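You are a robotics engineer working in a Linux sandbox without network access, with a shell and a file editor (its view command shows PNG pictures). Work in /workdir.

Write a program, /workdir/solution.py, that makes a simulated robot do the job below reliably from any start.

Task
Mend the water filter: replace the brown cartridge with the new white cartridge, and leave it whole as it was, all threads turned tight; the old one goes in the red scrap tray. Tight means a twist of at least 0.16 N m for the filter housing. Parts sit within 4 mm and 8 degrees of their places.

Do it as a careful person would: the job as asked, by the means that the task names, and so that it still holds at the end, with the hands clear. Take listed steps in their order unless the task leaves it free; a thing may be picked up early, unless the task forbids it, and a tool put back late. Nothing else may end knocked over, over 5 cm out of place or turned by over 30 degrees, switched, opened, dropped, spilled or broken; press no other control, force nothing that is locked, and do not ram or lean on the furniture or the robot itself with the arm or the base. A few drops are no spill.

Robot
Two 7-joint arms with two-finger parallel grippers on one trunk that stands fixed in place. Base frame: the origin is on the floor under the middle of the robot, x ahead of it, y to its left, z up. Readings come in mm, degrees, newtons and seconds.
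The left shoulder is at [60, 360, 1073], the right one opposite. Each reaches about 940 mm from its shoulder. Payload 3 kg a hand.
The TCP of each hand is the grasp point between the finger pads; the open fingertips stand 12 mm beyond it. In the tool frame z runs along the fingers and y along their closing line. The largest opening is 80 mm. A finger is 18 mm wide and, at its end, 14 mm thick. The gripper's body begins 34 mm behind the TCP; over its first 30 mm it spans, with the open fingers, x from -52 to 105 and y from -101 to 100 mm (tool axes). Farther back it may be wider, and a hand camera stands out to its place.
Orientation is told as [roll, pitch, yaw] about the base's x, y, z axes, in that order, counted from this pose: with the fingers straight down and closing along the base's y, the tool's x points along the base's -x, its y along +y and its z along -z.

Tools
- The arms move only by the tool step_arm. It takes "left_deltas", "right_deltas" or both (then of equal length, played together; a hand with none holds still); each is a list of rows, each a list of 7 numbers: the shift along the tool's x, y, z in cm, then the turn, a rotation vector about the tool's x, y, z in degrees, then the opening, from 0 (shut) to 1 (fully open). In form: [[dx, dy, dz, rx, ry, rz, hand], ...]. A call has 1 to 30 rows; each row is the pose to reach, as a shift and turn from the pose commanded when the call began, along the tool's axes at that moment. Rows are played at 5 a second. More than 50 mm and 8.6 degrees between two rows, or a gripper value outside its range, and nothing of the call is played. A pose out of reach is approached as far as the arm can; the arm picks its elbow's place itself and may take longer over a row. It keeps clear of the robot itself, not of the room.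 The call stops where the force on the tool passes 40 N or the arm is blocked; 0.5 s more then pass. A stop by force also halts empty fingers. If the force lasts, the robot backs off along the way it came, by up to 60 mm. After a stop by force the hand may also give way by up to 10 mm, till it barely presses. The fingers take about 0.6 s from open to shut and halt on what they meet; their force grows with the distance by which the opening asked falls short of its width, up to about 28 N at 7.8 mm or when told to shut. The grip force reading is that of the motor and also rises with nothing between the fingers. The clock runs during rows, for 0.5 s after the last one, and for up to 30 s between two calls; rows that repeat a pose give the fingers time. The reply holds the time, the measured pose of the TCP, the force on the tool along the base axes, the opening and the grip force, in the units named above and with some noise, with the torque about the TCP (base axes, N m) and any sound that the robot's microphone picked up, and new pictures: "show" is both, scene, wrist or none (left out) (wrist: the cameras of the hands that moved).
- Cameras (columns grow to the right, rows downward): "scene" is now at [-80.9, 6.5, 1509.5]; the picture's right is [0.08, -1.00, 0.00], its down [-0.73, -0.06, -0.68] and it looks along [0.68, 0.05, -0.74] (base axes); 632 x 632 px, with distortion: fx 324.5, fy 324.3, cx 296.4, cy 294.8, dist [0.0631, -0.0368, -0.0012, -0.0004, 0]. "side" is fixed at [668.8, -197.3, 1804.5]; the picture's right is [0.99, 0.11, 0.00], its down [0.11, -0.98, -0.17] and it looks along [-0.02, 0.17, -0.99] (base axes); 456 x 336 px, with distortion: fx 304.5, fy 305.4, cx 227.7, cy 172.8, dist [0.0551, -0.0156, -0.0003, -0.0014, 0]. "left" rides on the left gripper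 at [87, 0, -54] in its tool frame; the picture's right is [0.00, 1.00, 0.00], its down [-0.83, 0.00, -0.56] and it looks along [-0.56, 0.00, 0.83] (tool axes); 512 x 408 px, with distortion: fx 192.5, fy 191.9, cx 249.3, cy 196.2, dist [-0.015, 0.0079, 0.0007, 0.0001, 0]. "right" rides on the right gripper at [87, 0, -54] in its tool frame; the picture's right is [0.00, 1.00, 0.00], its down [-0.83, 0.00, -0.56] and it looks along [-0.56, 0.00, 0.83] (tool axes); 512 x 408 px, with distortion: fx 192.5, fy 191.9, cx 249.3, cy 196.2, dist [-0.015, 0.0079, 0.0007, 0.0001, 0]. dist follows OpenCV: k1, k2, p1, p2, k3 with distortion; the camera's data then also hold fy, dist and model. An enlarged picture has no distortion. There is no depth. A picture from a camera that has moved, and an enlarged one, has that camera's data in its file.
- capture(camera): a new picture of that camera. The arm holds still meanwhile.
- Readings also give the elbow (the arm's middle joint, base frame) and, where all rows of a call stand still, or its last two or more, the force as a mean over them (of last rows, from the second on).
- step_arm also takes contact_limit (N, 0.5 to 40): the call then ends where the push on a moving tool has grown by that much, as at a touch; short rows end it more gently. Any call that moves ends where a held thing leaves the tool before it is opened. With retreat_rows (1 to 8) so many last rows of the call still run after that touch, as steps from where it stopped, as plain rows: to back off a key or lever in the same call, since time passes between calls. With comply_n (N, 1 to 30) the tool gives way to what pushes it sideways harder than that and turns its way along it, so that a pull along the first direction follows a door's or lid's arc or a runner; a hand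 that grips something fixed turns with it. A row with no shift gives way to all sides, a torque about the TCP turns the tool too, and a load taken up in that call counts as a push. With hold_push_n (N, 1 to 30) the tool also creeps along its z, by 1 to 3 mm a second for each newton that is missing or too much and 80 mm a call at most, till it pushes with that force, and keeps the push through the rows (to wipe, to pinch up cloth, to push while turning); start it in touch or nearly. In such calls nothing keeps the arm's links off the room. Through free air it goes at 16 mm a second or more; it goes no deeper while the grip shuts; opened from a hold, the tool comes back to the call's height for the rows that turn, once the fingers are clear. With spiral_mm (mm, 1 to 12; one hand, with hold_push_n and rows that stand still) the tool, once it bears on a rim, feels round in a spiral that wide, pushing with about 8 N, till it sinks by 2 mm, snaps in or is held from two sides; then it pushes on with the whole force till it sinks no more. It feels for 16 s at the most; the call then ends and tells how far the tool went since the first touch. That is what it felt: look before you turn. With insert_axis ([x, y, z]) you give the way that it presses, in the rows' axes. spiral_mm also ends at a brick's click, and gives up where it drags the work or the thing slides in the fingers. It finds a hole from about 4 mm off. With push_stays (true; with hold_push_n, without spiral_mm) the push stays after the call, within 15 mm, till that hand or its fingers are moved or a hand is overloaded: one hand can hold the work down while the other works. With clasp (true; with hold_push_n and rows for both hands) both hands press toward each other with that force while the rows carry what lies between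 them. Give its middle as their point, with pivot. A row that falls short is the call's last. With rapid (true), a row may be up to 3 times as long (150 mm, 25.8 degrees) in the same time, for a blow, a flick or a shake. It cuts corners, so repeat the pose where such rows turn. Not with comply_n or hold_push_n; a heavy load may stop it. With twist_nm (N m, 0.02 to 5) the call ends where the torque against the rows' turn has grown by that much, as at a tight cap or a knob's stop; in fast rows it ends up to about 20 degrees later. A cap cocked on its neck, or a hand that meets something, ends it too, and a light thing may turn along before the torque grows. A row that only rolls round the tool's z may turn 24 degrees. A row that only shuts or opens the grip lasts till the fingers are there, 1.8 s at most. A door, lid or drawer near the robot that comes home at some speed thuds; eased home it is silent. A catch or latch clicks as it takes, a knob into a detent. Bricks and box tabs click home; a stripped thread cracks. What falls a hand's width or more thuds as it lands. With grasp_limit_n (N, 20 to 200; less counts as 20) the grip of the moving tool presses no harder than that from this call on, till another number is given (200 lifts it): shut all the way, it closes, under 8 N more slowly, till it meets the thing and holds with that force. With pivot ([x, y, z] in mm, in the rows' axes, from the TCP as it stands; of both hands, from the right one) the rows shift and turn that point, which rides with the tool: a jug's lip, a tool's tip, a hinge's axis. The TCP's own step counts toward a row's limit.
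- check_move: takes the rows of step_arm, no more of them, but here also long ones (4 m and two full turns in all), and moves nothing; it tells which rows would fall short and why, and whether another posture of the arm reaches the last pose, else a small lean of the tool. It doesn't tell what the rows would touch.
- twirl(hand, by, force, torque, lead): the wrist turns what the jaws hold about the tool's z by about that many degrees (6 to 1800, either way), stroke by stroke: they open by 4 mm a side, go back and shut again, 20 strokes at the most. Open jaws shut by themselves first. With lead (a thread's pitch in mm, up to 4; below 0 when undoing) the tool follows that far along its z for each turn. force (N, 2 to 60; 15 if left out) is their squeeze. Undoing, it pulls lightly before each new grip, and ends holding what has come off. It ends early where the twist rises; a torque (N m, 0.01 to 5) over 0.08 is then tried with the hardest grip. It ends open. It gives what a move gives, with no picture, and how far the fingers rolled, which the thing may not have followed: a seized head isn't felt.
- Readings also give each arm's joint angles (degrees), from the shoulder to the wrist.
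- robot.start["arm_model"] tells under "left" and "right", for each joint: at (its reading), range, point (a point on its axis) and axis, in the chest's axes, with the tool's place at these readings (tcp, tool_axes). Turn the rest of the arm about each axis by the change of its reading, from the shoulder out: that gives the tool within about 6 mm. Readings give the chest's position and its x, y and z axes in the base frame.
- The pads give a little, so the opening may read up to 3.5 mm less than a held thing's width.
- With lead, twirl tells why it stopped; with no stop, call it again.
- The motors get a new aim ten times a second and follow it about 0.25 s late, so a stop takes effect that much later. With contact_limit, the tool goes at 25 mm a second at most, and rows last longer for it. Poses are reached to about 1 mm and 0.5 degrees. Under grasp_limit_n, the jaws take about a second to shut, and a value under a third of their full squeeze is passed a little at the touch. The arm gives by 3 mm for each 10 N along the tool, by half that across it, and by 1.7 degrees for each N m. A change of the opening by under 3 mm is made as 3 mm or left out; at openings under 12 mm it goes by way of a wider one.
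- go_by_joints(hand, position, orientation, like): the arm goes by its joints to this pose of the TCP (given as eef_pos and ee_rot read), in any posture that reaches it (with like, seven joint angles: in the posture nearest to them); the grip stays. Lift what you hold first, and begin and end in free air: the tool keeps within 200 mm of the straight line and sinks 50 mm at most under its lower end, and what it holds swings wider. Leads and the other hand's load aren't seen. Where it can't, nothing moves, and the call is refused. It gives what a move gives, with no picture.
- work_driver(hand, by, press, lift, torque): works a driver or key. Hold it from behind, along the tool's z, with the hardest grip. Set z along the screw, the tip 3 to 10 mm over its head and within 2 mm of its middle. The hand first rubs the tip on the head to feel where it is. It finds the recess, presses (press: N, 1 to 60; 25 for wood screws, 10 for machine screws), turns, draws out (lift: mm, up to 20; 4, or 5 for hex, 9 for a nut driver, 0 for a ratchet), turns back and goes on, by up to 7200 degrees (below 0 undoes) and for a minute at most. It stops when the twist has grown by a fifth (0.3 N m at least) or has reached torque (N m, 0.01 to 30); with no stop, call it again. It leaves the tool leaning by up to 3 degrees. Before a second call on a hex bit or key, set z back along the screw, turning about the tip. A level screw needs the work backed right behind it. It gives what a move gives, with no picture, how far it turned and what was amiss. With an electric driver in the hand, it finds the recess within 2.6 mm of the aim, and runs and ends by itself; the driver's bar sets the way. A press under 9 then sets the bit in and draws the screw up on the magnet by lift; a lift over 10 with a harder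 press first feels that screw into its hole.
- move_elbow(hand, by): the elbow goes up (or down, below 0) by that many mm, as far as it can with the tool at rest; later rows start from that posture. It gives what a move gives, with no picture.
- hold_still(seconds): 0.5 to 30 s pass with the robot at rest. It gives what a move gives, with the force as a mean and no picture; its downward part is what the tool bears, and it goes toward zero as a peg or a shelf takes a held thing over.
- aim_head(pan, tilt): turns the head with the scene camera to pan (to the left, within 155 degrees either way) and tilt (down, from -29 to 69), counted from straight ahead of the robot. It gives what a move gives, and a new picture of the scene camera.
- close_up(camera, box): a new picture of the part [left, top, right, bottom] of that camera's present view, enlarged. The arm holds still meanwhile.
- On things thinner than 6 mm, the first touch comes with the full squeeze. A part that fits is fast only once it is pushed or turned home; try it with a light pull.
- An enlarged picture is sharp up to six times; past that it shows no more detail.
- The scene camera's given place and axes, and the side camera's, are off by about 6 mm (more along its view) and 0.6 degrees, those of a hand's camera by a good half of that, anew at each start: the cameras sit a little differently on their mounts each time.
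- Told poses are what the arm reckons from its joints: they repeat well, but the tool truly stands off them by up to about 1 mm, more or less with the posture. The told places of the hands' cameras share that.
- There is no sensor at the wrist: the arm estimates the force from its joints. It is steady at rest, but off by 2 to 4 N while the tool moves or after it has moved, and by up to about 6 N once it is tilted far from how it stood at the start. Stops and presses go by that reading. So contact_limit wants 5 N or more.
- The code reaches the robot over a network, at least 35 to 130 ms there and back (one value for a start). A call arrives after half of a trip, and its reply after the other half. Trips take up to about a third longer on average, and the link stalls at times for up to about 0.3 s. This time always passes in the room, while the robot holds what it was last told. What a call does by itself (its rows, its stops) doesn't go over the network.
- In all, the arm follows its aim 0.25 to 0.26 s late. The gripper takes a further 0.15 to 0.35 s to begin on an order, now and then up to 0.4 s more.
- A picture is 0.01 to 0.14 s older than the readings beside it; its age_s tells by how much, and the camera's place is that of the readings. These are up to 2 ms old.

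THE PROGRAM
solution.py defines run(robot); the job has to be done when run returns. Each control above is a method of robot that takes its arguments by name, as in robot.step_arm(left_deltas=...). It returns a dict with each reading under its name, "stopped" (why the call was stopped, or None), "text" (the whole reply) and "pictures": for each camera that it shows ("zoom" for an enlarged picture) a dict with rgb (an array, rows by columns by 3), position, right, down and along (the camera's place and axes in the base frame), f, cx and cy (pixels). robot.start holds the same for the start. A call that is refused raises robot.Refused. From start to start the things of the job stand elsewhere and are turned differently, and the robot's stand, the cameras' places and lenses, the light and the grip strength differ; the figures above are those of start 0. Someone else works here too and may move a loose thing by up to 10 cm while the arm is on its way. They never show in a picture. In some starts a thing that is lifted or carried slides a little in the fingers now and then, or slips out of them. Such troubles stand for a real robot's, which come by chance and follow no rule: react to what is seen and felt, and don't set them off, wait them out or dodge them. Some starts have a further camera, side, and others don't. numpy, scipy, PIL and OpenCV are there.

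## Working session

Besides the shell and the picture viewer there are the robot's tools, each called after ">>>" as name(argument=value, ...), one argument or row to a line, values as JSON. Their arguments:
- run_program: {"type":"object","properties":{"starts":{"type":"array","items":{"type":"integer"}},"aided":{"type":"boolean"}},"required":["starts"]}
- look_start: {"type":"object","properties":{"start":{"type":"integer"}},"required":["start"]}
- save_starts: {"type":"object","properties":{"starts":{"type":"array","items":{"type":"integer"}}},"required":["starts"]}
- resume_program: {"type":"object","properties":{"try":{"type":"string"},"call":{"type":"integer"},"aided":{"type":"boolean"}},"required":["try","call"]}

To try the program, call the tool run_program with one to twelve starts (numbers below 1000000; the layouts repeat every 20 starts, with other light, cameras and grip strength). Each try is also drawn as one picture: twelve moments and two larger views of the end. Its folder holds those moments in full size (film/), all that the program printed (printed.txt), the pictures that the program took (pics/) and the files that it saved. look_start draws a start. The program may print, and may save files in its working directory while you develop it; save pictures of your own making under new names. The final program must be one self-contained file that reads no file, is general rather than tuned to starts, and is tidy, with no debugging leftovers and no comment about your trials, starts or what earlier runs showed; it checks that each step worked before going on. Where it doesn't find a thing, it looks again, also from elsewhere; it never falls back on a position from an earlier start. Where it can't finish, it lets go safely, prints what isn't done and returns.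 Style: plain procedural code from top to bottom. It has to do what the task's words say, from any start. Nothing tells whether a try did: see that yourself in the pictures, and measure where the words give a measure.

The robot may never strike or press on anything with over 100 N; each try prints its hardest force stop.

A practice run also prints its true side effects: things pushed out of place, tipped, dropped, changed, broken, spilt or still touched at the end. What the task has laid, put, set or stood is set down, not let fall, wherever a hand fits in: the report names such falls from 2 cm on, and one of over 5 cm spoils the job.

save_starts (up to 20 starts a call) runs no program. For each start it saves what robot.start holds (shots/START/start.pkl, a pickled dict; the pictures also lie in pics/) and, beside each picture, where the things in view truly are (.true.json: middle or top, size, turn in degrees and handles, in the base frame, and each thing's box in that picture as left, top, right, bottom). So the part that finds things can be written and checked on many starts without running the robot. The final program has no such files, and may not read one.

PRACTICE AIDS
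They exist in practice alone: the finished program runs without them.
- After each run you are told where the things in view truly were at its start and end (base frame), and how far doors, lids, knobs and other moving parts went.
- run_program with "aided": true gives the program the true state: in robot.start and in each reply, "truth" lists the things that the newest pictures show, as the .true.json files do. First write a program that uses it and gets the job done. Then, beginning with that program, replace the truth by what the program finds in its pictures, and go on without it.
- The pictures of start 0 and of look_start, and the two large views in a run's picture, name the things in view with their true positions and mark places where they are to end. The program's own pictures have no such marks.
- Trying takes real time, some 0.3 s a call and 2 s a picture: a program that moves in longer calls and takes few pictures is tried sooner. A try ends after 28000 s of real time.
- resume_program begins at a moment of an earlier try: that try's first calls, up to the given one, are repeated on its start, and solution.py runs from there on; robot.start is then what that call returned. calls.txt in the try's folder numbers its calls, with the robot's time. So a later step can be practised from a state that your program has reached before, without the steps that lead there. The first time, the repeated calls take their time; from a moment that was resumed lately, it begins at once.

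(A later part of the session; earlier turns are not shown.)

```bash
cd /workdir && ls && cat p1_vision.py
```

```text
build.sh
dev.py
devwrap.py
dims.py
dims2.py
e1.py
e2.py
e3.py
e4.py
e5.py
e6.py
e7.py
e8.py
lg.sh
lib0.py
mk.sh
mont.py
p1_vision.py
p2_motion.py
p3_job.py
pics
rect.py
runs
shots
solution.py
start0
stats.py
survey.py
t1.py
t10.py
t2.py
t3.py
t4.py
t5.py
t6.py
t7.py
t8.py
t9.py
import cv2
import numpy as np
from scipy.optimize import least_squares
from scipy.spatial.transform import Rotation

UP = np.array([0.0, 0.0, 1.0])
TABLE = 750.0
TRAY_FLOOR = TABLE + 4.0
SEAT = TABLE + 31.0

# The parts are round. Heights count along the axis from the part's top, in mm.
# rims:  (radius, height, flat end that it borders: 1 top / -1 bottom / 0 none, 1 if it borders the side)
# paint: (radius, height, flat end that it lies on, 1 if it lies on the side, 1 blue / -1 not blue)
HOUSING = {
    'length': 141.0, 'radius': 31.0, 'width': 56.0, 'depth': 24.0,
    'rims': [(28.6, 0, 1, 1), (17.7, 0, 1, 0), (28.5, -30.7, 0, 1), (31, -141, -1, 1)],
    'paint': [(23, 0, 1, 0, 1), (28.5, -10, 0, 1, 1), (28.5, -26, 0, 1, 1), (31, -136, 0, 1, 1), (36, 0, 1, 0, -1)]}
CARTRIDGE = {
    'length': 115.0, 'radius': 20.5, 'width': 41.5, 'depth': 24.0,
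    'rims': [(20.5, 0, 1, 1), (7, 0, 1, 0), (20.5, -7.5, 0, 1), (20.5, -115, -1, 1), (7, -115, -1, 0)],
    'paint': [(14, 0, 1, 0, 1), (20.5, -3.5, 0, 1, 1), (20.5, -22, 0, 1, -1), (20.5, -90, 0, 1, -1),
              (20.5, -111.5, 0, 1, 1), (14, -115, -1, 0, 1), (28, 0, 1, 0, -1)]}
PLUGGED = {
    'length': 115.0, 'radius': 20.5, 'width': 41.5, 'depth': 11.0,
    'rims': [(20.5, 0, 1, 1), (15.4, 4, 1, 1), (7.8, 18.7, 1, 1), (20.5, -7.5, 0, 1), (20.5, -115, -1, 1)],
    'paint': [(18.3, 0, 0, 1, 1), (20.5, -3.5, 0, 1, 1), (20.5, -22, 0, 1, -1), (20.5, -90, 0, 1, -1),
              (20.5, -111.5, 0, 1, 1), (8.5, 11, 0, 1, -1), (28, 0, 1, 0, -1)]}
STOPPER = {
    'length': 30.5, 'radius': 15.4, 'width': 17.0, 'depth': 1.5,
    'rims': [(7.8, 0, 1, 1), (15.4, -14.5, 0, 1), (15.4, -18.5, -1, 1)], 'paint': []}
COLLAR = {
    'length': 14.0, 'radius': 28.5,
    'rims': [(28.5, -0.3, 0, 1), (27.9, 5.5, 0, 1), (26.8, 13.5, 0, 1), (22.7, 12, 0, 1)], 'paint': []}
# Outlines from the filter's seat, x toward the tap.
BASE_OUTLINE = [(-57, -55, -3), (105, -55, -3), (105, 55, -3), (-57, 55, -3), (-57, -55, -3)]
TAP_OUTLINE = [(85, 0, 8), (85, 0, 40), (85, 0, 70), (94, 0, 89), (115, 0, 96), (136, 0, 89), (145, 0, 70)]


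def unit(v):
    return v / np.maximum(np.linalg.norm(v, axis=-1, keepdims=True), 1e-9)


def turned(degrees):
    return Rotation.from_rotvec(degrees, degrees=True).as_matrix()


def make_view(picture, mount=(0, 0, 0, 0, 0, 0)):
    """A picture as a pinhole view, with the camera's place put right by its mount error."""
    rgb = np.ascontiguousarray(picture['rgb'])
    f, centre = float(picture['f']), np.array([picture['cx'], picture['cy']], float)
    if picture.get('dist') is not None:
        plain = np.array([[f, 0, centre[0]], [0, f, centre[1]], [0, 0, 1]])
        lens = plain.copy()
        lens[1, 1] = picture.get('fy', f)
        rgb = cv2.undistort(rgb, lens, np.array(picture['dist'], float), None, plain)
    axes = Rotation.from_matrix(np.column_stack([picture[k] for k in ('right', 'down', 'along')])).as_matrix()
    mount = np.array(mount, float)
    view = {'rgb': rgb, 'f': f, 'centre': centre,
            'eye': np.array(picture['position'], float) + axes @ mount[:3], 'axes': axes @ turned(mount[3:])}

    logs = np.log(cv2.GaussianBlur(rgb.astype(np.float32), (0, 0), 1.1) + 10)
    gx, gy = (cv2.Sobel(logs, cv2.CV_32F, i, 1 - i) / 8 for i in (1, 0))
    energy = (gx * gx + gy * gy).sum(2)
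    view['logs'] = logs
    view['grain'] = max(float(np.sqrt(np.percentile(energy, 35))), 0.003)
    view['edges'] = (np.dstack([(gx * gx - gy * gy).sum(2), 2 * (gx * gy).sum(2)])
                     / (energy + (0.015 + 2 * view['grain']) ** 2)[..., None])
    bright = logs[..., 1] >= np.percentile(logs[..., 1], 70)
    view['tint'] = logs - logs[..., 1:2] - np.median((logs - logs[..., 1:2])[bright], axis=0)
    view['blue'] = np.clip((view['tint'][..., 2] - 0.08) / 0.14, 0, 1)
    return view


def pixels(view, points):
    d = (points - view['eye']) @ view['axes']
    return view['centre'] + view['f'] * d[..., :2] / np.maximum(d[..., 2:], 1.0)


def on_level(view, uv, height):
    """Where the rays through these pixels meet a level plane."""
    rays = np.concatenate([(uv - view['centre']) / view['f'], np.ones_like(uv[..., :1])], -1) @ view['axes'].T
    return view['eye'] + rays * (height - view['eye'][2]) / np.minimum(rays[..., 2:], -1e-3)


def lookup(image, uv):
    """The image's values at these pixels; zero outside it."""
    flat = uv.reshape(-1, 2).astype(np.float32)
    padded = np.concatenate([flat, np.zeros((-len(flat) % 1024, 2), np.float32)]).reshape(-1, 1024, 2)
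    values = cv2.remap(image, padded, None, cv2.INTER_LINEAR)
    return values.reshape((-1,) + image.shape[2:])[:len(flat)].reshape(uv.shape[:-1] + image.shape[2:])


def circles(view, rows, tops, ups, count):
    """For N poses, points round each row's circle: place, pixel, outward direction in the picture, and if seen."""
    rows = np.array(rows, float)
    radius, height, end, side = (rows[None, :, None, i] for i in range(4))
    to_eye = view['eye'] - tops
    over = (to_eye * ups).sum(1)
    toward = to_eye - ups * over[:, None]
    away = np.linalg.norm(toward, axis=1)
    toward = unit(toward + 1e-6)
    across = np.cross(ups, toward)
    angle = np.linspace(0, 2 * np.pi, count, endpoint=False)
    cos, sin = np.cos(angle)[None, :, None], np.sin(angle)[None, :, None]
    radial = (cos * toward[:, None] + sin * across[:, None])[:, None]
    tangent = (cos * across[:, None] - sin * toward[:, None])[:, None]
    points = tops[:, None, None] + height[..., None] * ups[:, None, None] + radius[..., None] * radial
    uv = pixels(view, points)
    normal = unit(pixels(view, points + 0.5 * tangent) - uv)[..., ::-1] * (1, -1)
    side_seen = (side > 0) & (away[:, None, None] * np.cos(angle) > radius + 0.05 * away[:, None, None])
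    end_seen = end * (over[:, None, None] - height) > 0.1 * away[:, None, None]
    return points, uv, normal, side_seen | end_seen


def edge_match(edges, uv, normal):
    """1 where a clear edge runs across this direction, -1 where one runs along it, 0 where there is none."""
    field = lookup(edges, uv)
    return field[..., 0] * (normal[..., 0] ** 2 - normal[..., 1] ** 2) + field[..., 1] * 2 * normal[..., 0] * normal[..., 1]


def pose_scores(view, part, tops, ups, slack):
    """How well the part matches the picture at each pose (0 to about 1), when it may be off by slack mm."""
    reach = np.median(np.linalg.norm(tops - view['eye'], axis=1))
    blur = max(0.5 * slack * view['f'] / reach, 0.7)
    edges = cv2.GaussianBlur(view['edges'], (0, 0), blur) * max(1.0, blur / 2.0)
    scores = []
    for i in range(0, len(tops), 3000):
        chunk = tops[i:i + 3000], ups[i:i + 3000]
        _, uv, normal, seen = circles(view, part['rims'], *chunk, 24)
        score = (edge_match(edges, uv, normal) * seen).sum((1, 2)) / np.maximum(seen.sum((1, 2)), 1)
        if part['paint']:
            _, uv, _, seen = circles(view, part['paint'], *chunk, 12)
            blue = lookup(view['blue'], uv)
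            wanted = np.array(part['paint'])[None, :, None, 4] > 0
            hit, miss = ((blue * seen * w).sum((1, 2)) / np.maximum((seen * w).sum((1, 2)), 1) for w in (wanted, ~wanted))
            score = np.maximum(score, 0) * (0.25 + 0.75 * np.clip(hit - 0.7 * miss, 0, 1))
        scores.append(score)
    return np.concatenate(scores)


def fit_pose(view, part, top, up, freedom):
    """Moves a nearly right pose onto the rims in the picture.

    Each row of freedom is a shift (mm) and a turn about the top (degrees) by which the pose may well be off.
    Gives the top, the axis and the share of the rims that lies on edges.
    """
    def moved(x):
        change = x @ freedom
        return top + change[:3], turned(change[3:])

    x, share = np.zeros(len(freedom)), 0.0
    for width in (6.0, 4.0, 2.5):
        origin, turn = moved(x)
        points, uv, normal, seen = circles(view, part['rims'], origin[None], (turn @ up)[None], 72)
        points, uv, normal = points[seen], uv[seen], normal[seen]
        steps = np.arange(-8, 8.1, 0.5)
        profile = lookup(view['logs'], uv[:, None] + steps[None, :, None] * normal[:, None])
        slope = 2 * np.linalg.norm(np.gradient(profile, axis=1), axis=2)
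        peak = np.zeros(slope.shape, bool)
        peak[:, 2:-2] = (slope[:, 2:-2] >= slope[:, 1:-3]) & (slope[:, 2:-2] > slope[:, 3:-1])
        best = (peak * np.sqrt(slope) * np.exp(-(steps / width) ** 2)).argmax(1)
        index = np.arange(len(best))
        good = peak[index, best] & (slope[index, best] > 0.006 + 2.2 * view['grain']) & (profile.min((1, 2)) > 0)
        if good.sum() < 12:
            return top, up, 0.0
        around = np.clip(best[:, None] + np.arange(-2, 3), 0, len(steps) - 1)
        weight = slope[index[:, None], around] ** 4 + 1e-12
        offset = (weight * steps[around]).sum(1) / weight.sum(1)
        found, normal, model = (uv + offset[:, None] * normal)[good], normal[good], (points[good] - origin) @ turn

        def misfit(x):
            origin, turn = moved(x)
            return np.append(((pixels(view, origin + model @ turn.T) - found) * normal).sum(1), 0.7 * x)

        result = least_squares(misfit, x, loss='cauchy', f_scale=0.3 * width, max_nfev=25)
        x = result.x
        share = float((np.abs(result.fun[:-len(x)]) < 1.3).sum() / len(good))
    origin, turn = moved(x)
    return origin, turn @ up, share


def grid(*ranges):
    return np.stack(np.meshgrid(*ranges, indexing='ij'), -1).reshape(-1, len(ranges))


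def span(half, step):
    n = int(np.ceil(half / step))
    return np.arange(-n, n + 1) * step


def fit_standing(view, part, guess, reach, rise=0.0):
    """An upright part within reach (sideways) and rise (up or down) of a guess: its top and the fit's share."""
    top = np.array(guess, float)
    for half, height, step in ((reach, rise, 2.0), (2.0, min(rise, 2.0), 0.7)):
        tops = top + grid(span(half, step), span(half, step), span(height, step))
        top = tops[pose_scores(view, part, tops, np.tile(UP, (len(tops), 1)), step).argmax()]
    top, _, share = fit_pose(view, part, top, UP, np.diag([3, 3, rise, 0, 0, 0])[:3])
    return top, share


def fit_mount(pictures, part, guess):
    """A hand camera's mount error, from its pictures of one upright part: the error, the part's top, the misfit in mm."""
    told = [make_view(picture) for picture in pictures]
    x = np.concatenate([np.zeros(6), guess])
    for reach, rise in ((14, 10), (2, 2)):
        seen = []
        for picture in pictures:
            view = make_view(picture, x[:6])
            top, share = fit_standing(view, part, x[6:], reach, rise)
            seen.append((top - view['eye']) @ view['axes'] if share > 0.35 else None)
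        if sum(q is not None for q in seen) < 3:
            return np.zeros(6), guess, np.inf

        def misfit(x):
            errors = []
            for view, q in zip(told, seen):
                if q is not None:
                    e = ((x[6:] - view['eye']) @ view['axes'] - x[:3]) @ turned(x[3:6]) - q
                    errors.append(e - 0.6 * unit(q) * (e @ unit(q)))
            return np.concatenate(errors + [0.2 * x[:3] / 4, 0.2 * x[3:6] / 0.4, [0.2 * (x[8] - guess[2]) / 0.5]])

        result = least_squares(misfit, x, loss='soft_l1', f_scale=0.4)
        x = result.x
    return x[:6], x[6:], float(np.abs(result.fun[:-7]).max())


def search_standing(view, part, centre, half):
    """The best match for an upright part within a level rectangle round a guess of its top: the top and its score."""
    tops = centre + grid(span(half[0], 5), span(half[1], 5), [0])
    scores = pose_scores(view, part, tops, np.tile(UP, (len(tops), 1)), 5)
    return tops[scores.argmax()], scores.max()


def find_red_tray(view):
    """The middle of the red tray's floor and the direction of its long side, or None."""
    red = ((view['tint'][..., 0] > 0.35) & (view['logs'][..., 0] > 3.2)).astype(np.uint8)
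    count, labels, stats, _ = cv2.connectedComponentsWithStats(cv2.morphologyEx(red, cv2.MORPH_OPEN, np.ones((3, 3))))
    for label in 1 + np.argsort(-stats[1:, cv2.CC_STAT_AREA])[:4]:
        uv = np.argwhere(labels == label)[:, ::-1].astype(float)
        box = cv2.boxPoints(cv2.minAreaRect(on_level(view, uv, TABLE + 19)[:, :2].astype(np.float32)))
        short, long = sorted((box[1] - box[0], box[2] - box[1]), key=np.linalg.norm)
        if 90 < np.linalg.norm(short) < 160 and 140 < np.linalg.norm(long) < 210:
            return np.append(box.mean(0), TRAY_FLOOR), np.append(unit(long), 0)
    return None


def bare_table(view, near):
    """Points of the table top, how far each lies from the nearest thing or edge, and from the table's sides."""
    xs, ys = np.arange(250, 1000, 4.0), np.arange(-640, 760, 4.0)
    points = grid(xs, ys, [TABLE]).reshape(len(xs), len(ys), 3)
    logs = lookup(view['logs'], pixels(view, points))
    slope = np.hypot(*(np.linalg.norm(g, axis=2) for g in np.gradient(logs, axis=(0, 1))))
    tint = lookup(view['tint'], pixels(view, points))
    plain = (slope < 0.03 + 2 * view['grain']) & (logs.min(2) > 1) & (np.abs(tint).max(2) < 0.35)
    room = 4 * cv2.distanceTransform(np.pad(plain, 1).astype(np.uint8), cv2.DIST_L2, 5)[1:-1, 1:-1]
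    _, labels = cv2.connectedComponents((room > 14).astype(np.uint8))
    close = np.linalg.norm(points[..., :2] - near[:2], axis=2) < 200
    top = labels == 1 + np.bincount(labels[close], minlength=2)[1:].argmax()
    sides = points[top][:, 1].min(), points[top][:, 1].max()
    return points[top], room[top], np.minimum(points[top][:, 1] - sides[0], sides[1] - points[top][:, 1]) + 14


def find_tap(view, seat):
    """The direction in which the tap stands from the filter's seat, by the outline of the base and the tap's bend."""
    lines = [np.array(line, float) for line in (BASE_OUTLINE, TAP_OUTLINE)]
    starts, steps = np.vstack([line[:-1] for line in lines]), np.vstack([np.diff(line, axis=0) for line in lines])
    outline = starts + np.linspace(0.1, 0.9, 12)[:, None, None] * steps
    edges = cv2.GaussianBlur(view['edges'], (0, 0), 3 * view['f'] / np.linalg.norm(seat - view['eye']))
    turns, scores = [turned([0, 0, yaw]) for yaw in range(0, 360, 2)], []
    for turn in turns:
        uv = pixels(view, seat + outline @ turn.T)
        normal = unit(pixels(view, seat + (outline + unit(steps)) @ turn.T) - uv)[..., ::-1] * (1, -1)
        scores.append(edge_match(edges, uv, normal).mean())
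    return turns[int(np.argmax(scores))][:, 0]


def fit_held(view, part, top, up, place, closing):
    """A part between flat pads, which may have slid down or swung about their line: its top, axis and the fit's share."""
    for slides, swing, step in ((np.arange(-10, 27, 2), 24, 2.0), (span(2, 0.7), 2, 0.7)):
        tries = grid(slides, span(1.4, 0.7), span(swing, step))
        swings = turned(tries[:, 2:] * closing)
        tops, ups = place + swings @ (top - place) - tries[:, :1] * UP + tries[:, 1:2] * closing, swings @ up
        best = (pose_scores(view, part, tops, ups, step) - 0.002 * np.linalg.norm(tries, axis=1)).argmax()
        top, up = tops[best], ups[best]
    freedom = [[*UP, 0, 0, 0], [*closing, 0, 0, 0], [*np.cross(np.radians(closing), top - place), *closing]]
    return fit_pose(view, part, top, up, np.array(freedom))
```

```bash
cd /workdir && cat p2_motion.py
```

```text
DOWNWARD = np.diag([-1.0, 1.0, -1.0])
SIDES = {'left': 1.0, 'right': -1.0}
OPEN = 80.0
HOVER = 43.0


class Trouble(Exception):
    """A step did not work out."""


def ask(rig, control, **arguments):
    reply = getattr(rig['robot'], control)(**arguments)
    rig['now'].update(reply)
    return reply


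def tool_pose(rig, hand):
    turn = Rotation.from_euler('xyz', rig['now'][hand + '_ee_rot'], degrees=True)
    return np.array(rig['now'][hand + '_eef_pos'], float), turn.as_matrix() @ DOWNWARD


def upright(yaw):
    return turned([0, 0, yaw]) @ DOWNWARD


def at_height(point, height):
    return np.array([point[0], point[1], height], float)


def apart(a, b):
    return np.linalg.norm((a - b)[..., :2], axis=-1)


def spare_reach(hand, place):
    """How much farther out the hand could go, with its fingers straight down."""
    return 88 + np.sqrt(719 ** 2 - (place[..., 2] - 866) ** 2) - apart(place, np.array([60, 360 * SIDES[hand], 0]))


def play(rig, hand, rows, **options):
    """Plays rows given in mm and degrees. Gives why they were stopped, or None."""
    deltas = [[float(v) for v in (*np.divide(row[:3], 10), *row[3:], rig['opening'][hand] / OPEN)] for row in rows]
    reply = ask(rig, 'step_arm', **{hand + '_deltas': deltas}, **options)
    held = rig['held'][hand]
    if held and (reply[hand + '_finger_gap'] < held['part']['width'] - 7 or 'left the tool' in (reply['stopped'] or '')):
        raise Trouble('the %s slipped out' % let_go(rig, hand, lost=True))
    return reply['stopped']


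def set_opening(rig, hand, opening):
    if opening != rig['opening'][hand]:
        rig['opening'][hand] = opening
        play(rig, hand, np.zeros((2, 6)))


def let_go(rig, hand, lost=False):
    """Opens the hand and notes where its load is left. Gives the load's name."""
    held, rig['held'][hand] = rig['held'][hand], None
    place, axes = tool_pose(rig, hand)
    rig['things'][held['name']] = {'part': held['part'], 'top': place + axes @ held['top'], 'up': axes @ held['up'],
                                   'lost': lost}
    set_opening(rig, hand, min(held['part']['width'] + 28, OPEN))
    return held['name']


def move(rig, hand, place, axes, step=30.0, **options):
    """Goes straight toward a pose, step mm a row. Gives why it was stopped, or None."""
    for _ in range(4):
        start, start_axes = tool_pose(rig, hand)
        way = np.append((place - start) @ start_axes, Rotation.from_matrix(start_axes.T @ axes).as_rotvec(degrees=True))
        count = int(np.ceil(max(1, np.linalg.norm(way[:3]) / step, np.linalg.norm(way[3:]) / 8)))
        stopped = play(rig, hand, [way * i / count for i in range(1, min(count, 30) + 1)], **options)
        if stopped or count <= 30:
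            break
    return stopped


def reach(rig, hand, place, axes, within=5.0, **options):
    """Goes straight to a pose and makes sure that it got there."""
    for _ in range(3):
        if move(rig, hand, place, axes, **options):
            raise Trouble('the %s hand met something' % hand)
        off = np.linalg.norm(tool_pose(rig, hand)[0] - place)
        if off < within:
            break
    if off > max(within, 2.0):
        raise Trouble('the %s hand does not reach' % hand)


def obstacles(rig):
    """What stands on the table: the highest points, and how far each spreads."""
    seat = rig['seat']
    found = [(seat + 27 * UP, 29.0)] + [(seat + 99 * UP + out * rig['tap'], 15.0) for out in (85, 115, 145)]
    for thing in rig['things'].values():
        part, up = thing['part'], thing['up']
        rise = part['radius'] * np.linalg.norm(up[:2])
        for along in (20 if part is PLUGGED else 0, -0.5 * part['length'], -part['length']):
            found.append((thing['top'] + along * up + rise * UP, part['radius']))
    return np.array([point for point, _ in found]), np.array([radius for _, radius in found])


def safe_level(rig, hand, start, end):
    """The height of the TCP at which the hand and its load pass over everything between two places."""
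    points, radii = obstacles(rig)
    way = (end - start)[:2]
    along = np.clip((points - start)[:, :2] @ way / max(way @ way, 1.0), 0, 1)
    gaps = apart(points, start + along[:, None] * (end - start)) - radii
    needs = [(70, 30), (135, -16)]
    held = rig['held'][hand]
    if held:
        foot = held['top'] - held['part']['length'] * held['up']
        needs.append((held['part']['radius'] + 25, foot[2] + 24))
    return max(points[gaps < width, 2].max(initial=SEAT + 5) + over for width, over in needs)


def go_over(rig, hand, place, axes, within=5.0):
    """Goes up, across and down to a pose."""
    start, start_axes = tool_pose(rig, hand)
    level = safe_level(rig, hand, start, place)
    if spare_reach(hand, place) < -10:
        raise Trouble('the %s hand does not reach' % hand)
    if start[2] < level - 6:
        reach(rig, hand, at_height(start, level), start_axes, step=20)
    if place[2] < level - 6:
        reach(rig, hand, at_height(place, level), axes)
    reach(rig, hand, place, axes, within)


def rest(rig, hand):
    """Takes a hand up and aside, out of the other's way and out of the head's view."""
    go_over(rig, hand, np.array([430, rig['seat'][1] + (290 if hand == 'left' else -390), 1150]), upright(0), 20)


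def free_yaw(rig, place):
    """The hand's turn that keeps its fingers and body farthest from the things round a grip."""
    points, radii = obstacles(rig)

    def room(yaw):
        x, y, z = ((points - place) @ upright(yaw)).T
        fingers = np.hypot(np.maximum(abs(x) - 12, 0), np.maximum(abs(y) - 62, 0)) - radii
        body = np.hypot(np.maximum(abs(x - 26) - 79, 0), np.maximum(abs(y) - 101, 0)) - radii
        other = apart(points, place) > 30
        return min(fingers[other & (z < 20)].min(initial=18), body[other & (z < -26)].min(initial=18)) - 0.02 * abs(yaw)

    return max(range(-90, 61, 15), key=room)


def enlarged(rig, camera, points, margin):
    """An enlarged picture that takes in these points, with a margin in mm."""
    points = (np.reshape(points, (-1, 1, 3)) + margin * np.vstack([np.eye(3), -np.eye(3)])).reshape(-1, 3)
    if camera in SIDES:
        place, axes = tool_pose(rig, camera)
        points = (points - place) @ axes
    lens = rig['lens'][camera]
    uv, size = pixels(lens, points), np.array(lens['size'])
    box = [*np.clip(uv.min(0), 0, size - 60), *np.clip(uv.max(0), 60, size)]
    return ask(rig, 'close_up', camera=camera, box=[int(v) for v in box])['pictures']['zoom']


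def look(rig, camera, points, margin):
    return make_view(enlarged(rig, camera, points, margin), rig['mount'][camera])


def look_wide(rig, hand):
    return make_view(ask(rig, 'capture', camera=hand)['pictures'][hand], rig['mount'][hand])


def note_lens(rig, camera, picture):
    """Keeps a camera's optics; for a hand's camera in the axes of the tool."""
    view = make_view(picture)
    place, axes = tool_pose(rig, camera) if camera in SIDES else (np.zeros(3), np.eye(3))
    rig['lens'][camera] = {'eye': (view['eye'] - place) @ axes, 'axes': axes.T @ view['axes'], 'f': view['f'],
                           'centre': view['centre'], 'size': view['rgb'].shape[1::-1]}


def survey(rig):
    """The head's view of all the table that the hands can reach."""
    return look(rig, 'scene', [(620, -500, TABLE), (620, 640, TABLE), (330, 0, TABLE), (850, 0, 950)], 0)


def look_round(rig, hand, part, guess):
    """Seeks an upright part that is not where it was: from higher up, then with the head. Gives its top, roughly."""
    place, axes = tool_pose(rig, hand)
    reach(rig, hand, at_height(place, max(place[2], 1010)), axes, 15)
    top, score = search_standing(look_wide(rig, hand), part, guess, (140, 140))
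    if score < 0.3:
        rest(rig, hand)
        top, score = search_standing(survey(rig), part, guess, (200, 200))
    if score < 0.3:
        raise Trouble('a part is not to be found')
    return top


def locate(rig, hand, name, yaw=None, over=HOVER):
    """Goes over an upright part, wherever it stands now, and measures it. Gives its top and the hand's turn."""
    thing = rig['things'][name]
    if thing.pop('lost', False):
        level = SEAT if apart(thing['top'], rig['seat']) < 30 else TABLE + 2
        thing['top'], thing['up'] = at_height(thing['top'], level + thing['part']['length']), UP
    for _ in range(4):
        guess, part = thing['top'], thing['part']
        turn = free_yaw(rig, guess - part['depth'] * UP) if yaw is None else yaw
        go_over(rig, hand, guess + over * UP, upright(turn))
        top, share = fit_standing(look(rig, hand, guess, 55), part, guess, 14, 5)
        thing['top'] = top if share > 0.4 else look_round(rig, hand, part, guess)
        if share > 0.4 and apart(top, guess) < 6:
            return top, turn
    raise Trouble('the %s does not show clearly' % name)


def calibrate(rig, hand, name):
    """Finds how a hand's camera sits on its mount, by looking at one part from three sides."""
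    thing = rig['things'][name]
    for _ in range(3):
        top, _ = locate(rig, hand, name, 0)
        pictures = []
        for yaw in (0, 60, -60):
            reach(rig, hand, top + HOVER * UP, upright(yaw))
            pictures.append(enlarged(rig, hand, top, 55))
        mount, top, misfit = fit_mount(pictures, thing['part'], at_height(top, round(thing['height'])))
        if misfit < 1.0:
            rig['mount'][hand], thing['top'] = mount, top
            rig['calibrated'].add(hand)
            return
    raise Trouble('the views of the %s camera do not agree' % hand)


def grip(rig, hand, name, part, top, up=UP):
    """Shuts the hand on a part and checks that it is between the pads."""
    set_opening(rig, hand, 0.0)
    if abs(rig['now'][hand + '_finger_gap'] - part['width']) > 4:
        set_opening(rig, hand, min(part['width'] + 28, OPEN))
        raise Trouble('the grip missed the %s' % name)
    place, axes = tool_pose(rig, hand)
    rig['held'][hand] = {'name': name, 'part': part, 'top': (top - place) @ axes, 'up': up @ axes}
    rig['things'].pop(name, None)


def pick(rig, hand, name, part, top, yaw):
    """From over an upright part, goes down round it and grips it."""
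    set_opening(rig, hand, min(part['width'] + 34, OPEN))
    reach(rig, hand, top + 22 * UP, upright(yaw), 0.6)
    reach(rig, hand, top - part['depth'] * UP, upright(yaw), 0.6, step=5, contact_limit=10)
    grip(rig, hand, name, part, top)


def measure_hold(rig, hand):
    """Looks how the load sits in the fingers. Gives the middle of its foot."""
    held = rig['held'][hand]
    place, axes = tool_pose(rig, hand)
    part, top, up = held['part'], place + axes @ held['top'], axes @ held['up']
    view = look(rig, hand, [top, top - part['length'] * up], part['radius'] + 14)
    seen_top, seen_up, share = fit_held(view, part, top, up, place, axes[:, 1])
    if share > 0.35:
        top, up = seen_top, seen_up
        held['top'], held['up'] = (top - place) @ axes, up @ axes
    return top - part['length'] * up


def standing_pose(rig, hand, foot, yaw):
    """The hand's pose in which its load is upright with its foot at this place."""
    held = rig['held'][hand]
    axes = Rotation.align_vectors([UP], [upright(yaw) @ held['up']])[0].as_matrix() @ upright(yaw)
    return foot + held['part']['length'] * UP - axes @ held['top'], axes


def lift(rig, hand, height):
    """Draws the load straight up until its foot is at this height, even if it slides on the way."""
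    held = rig['held'][hand]
    place, axes = tool_pose(rig, hand)
    foot = place + axes @ (held['top'] - held['part']['length'] * held['up'])
    for _ in range(3):
        place = tool_pose(rig, hand)[0]
        reach(rig, hand, place + max(height - foot[2], 0) * UP, axes, step=15)
        foot = measure_hold(rig, hand)
        if foot[2] > height - 6:
            break


def set_down(rig, hand, foot, yaw, entry, slack):
    """Lowers the load from over the height entry until its foot rests at a place, give or take slack, and lets go."""
    place, axes = standing_pose(rig, hand, foot, yaw)
    over = place + (entry + 14 - foot[2]) * UP
    reach(rig, hand, over, axes, 0.5, step=15)
    touched = move(rig, hand, place + 9 * UP, axes, step=4, contact_limit=8)
    for _ in range(2):
        touched = touched or move(rig, hand, place - 12 * UP, axes, step=2, contact_limit=6)
        high = tool_pose(rig, hand)[0][2] - place[2]
        if abs(high) > slack:
            high = measure_hold(rig, hand)[2] - foot[2]
        if touched and abs(high) < slack:
            return let_go(rig, hand)
        touched = None
    reach(rig, hand, standing_pose(rig, hand, at_height(foot, entry + 24), yaw)[0], axes, step=10)
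    raise Trouble('the %s does not go down into its place' % rig['held'][hand]['name'])
```

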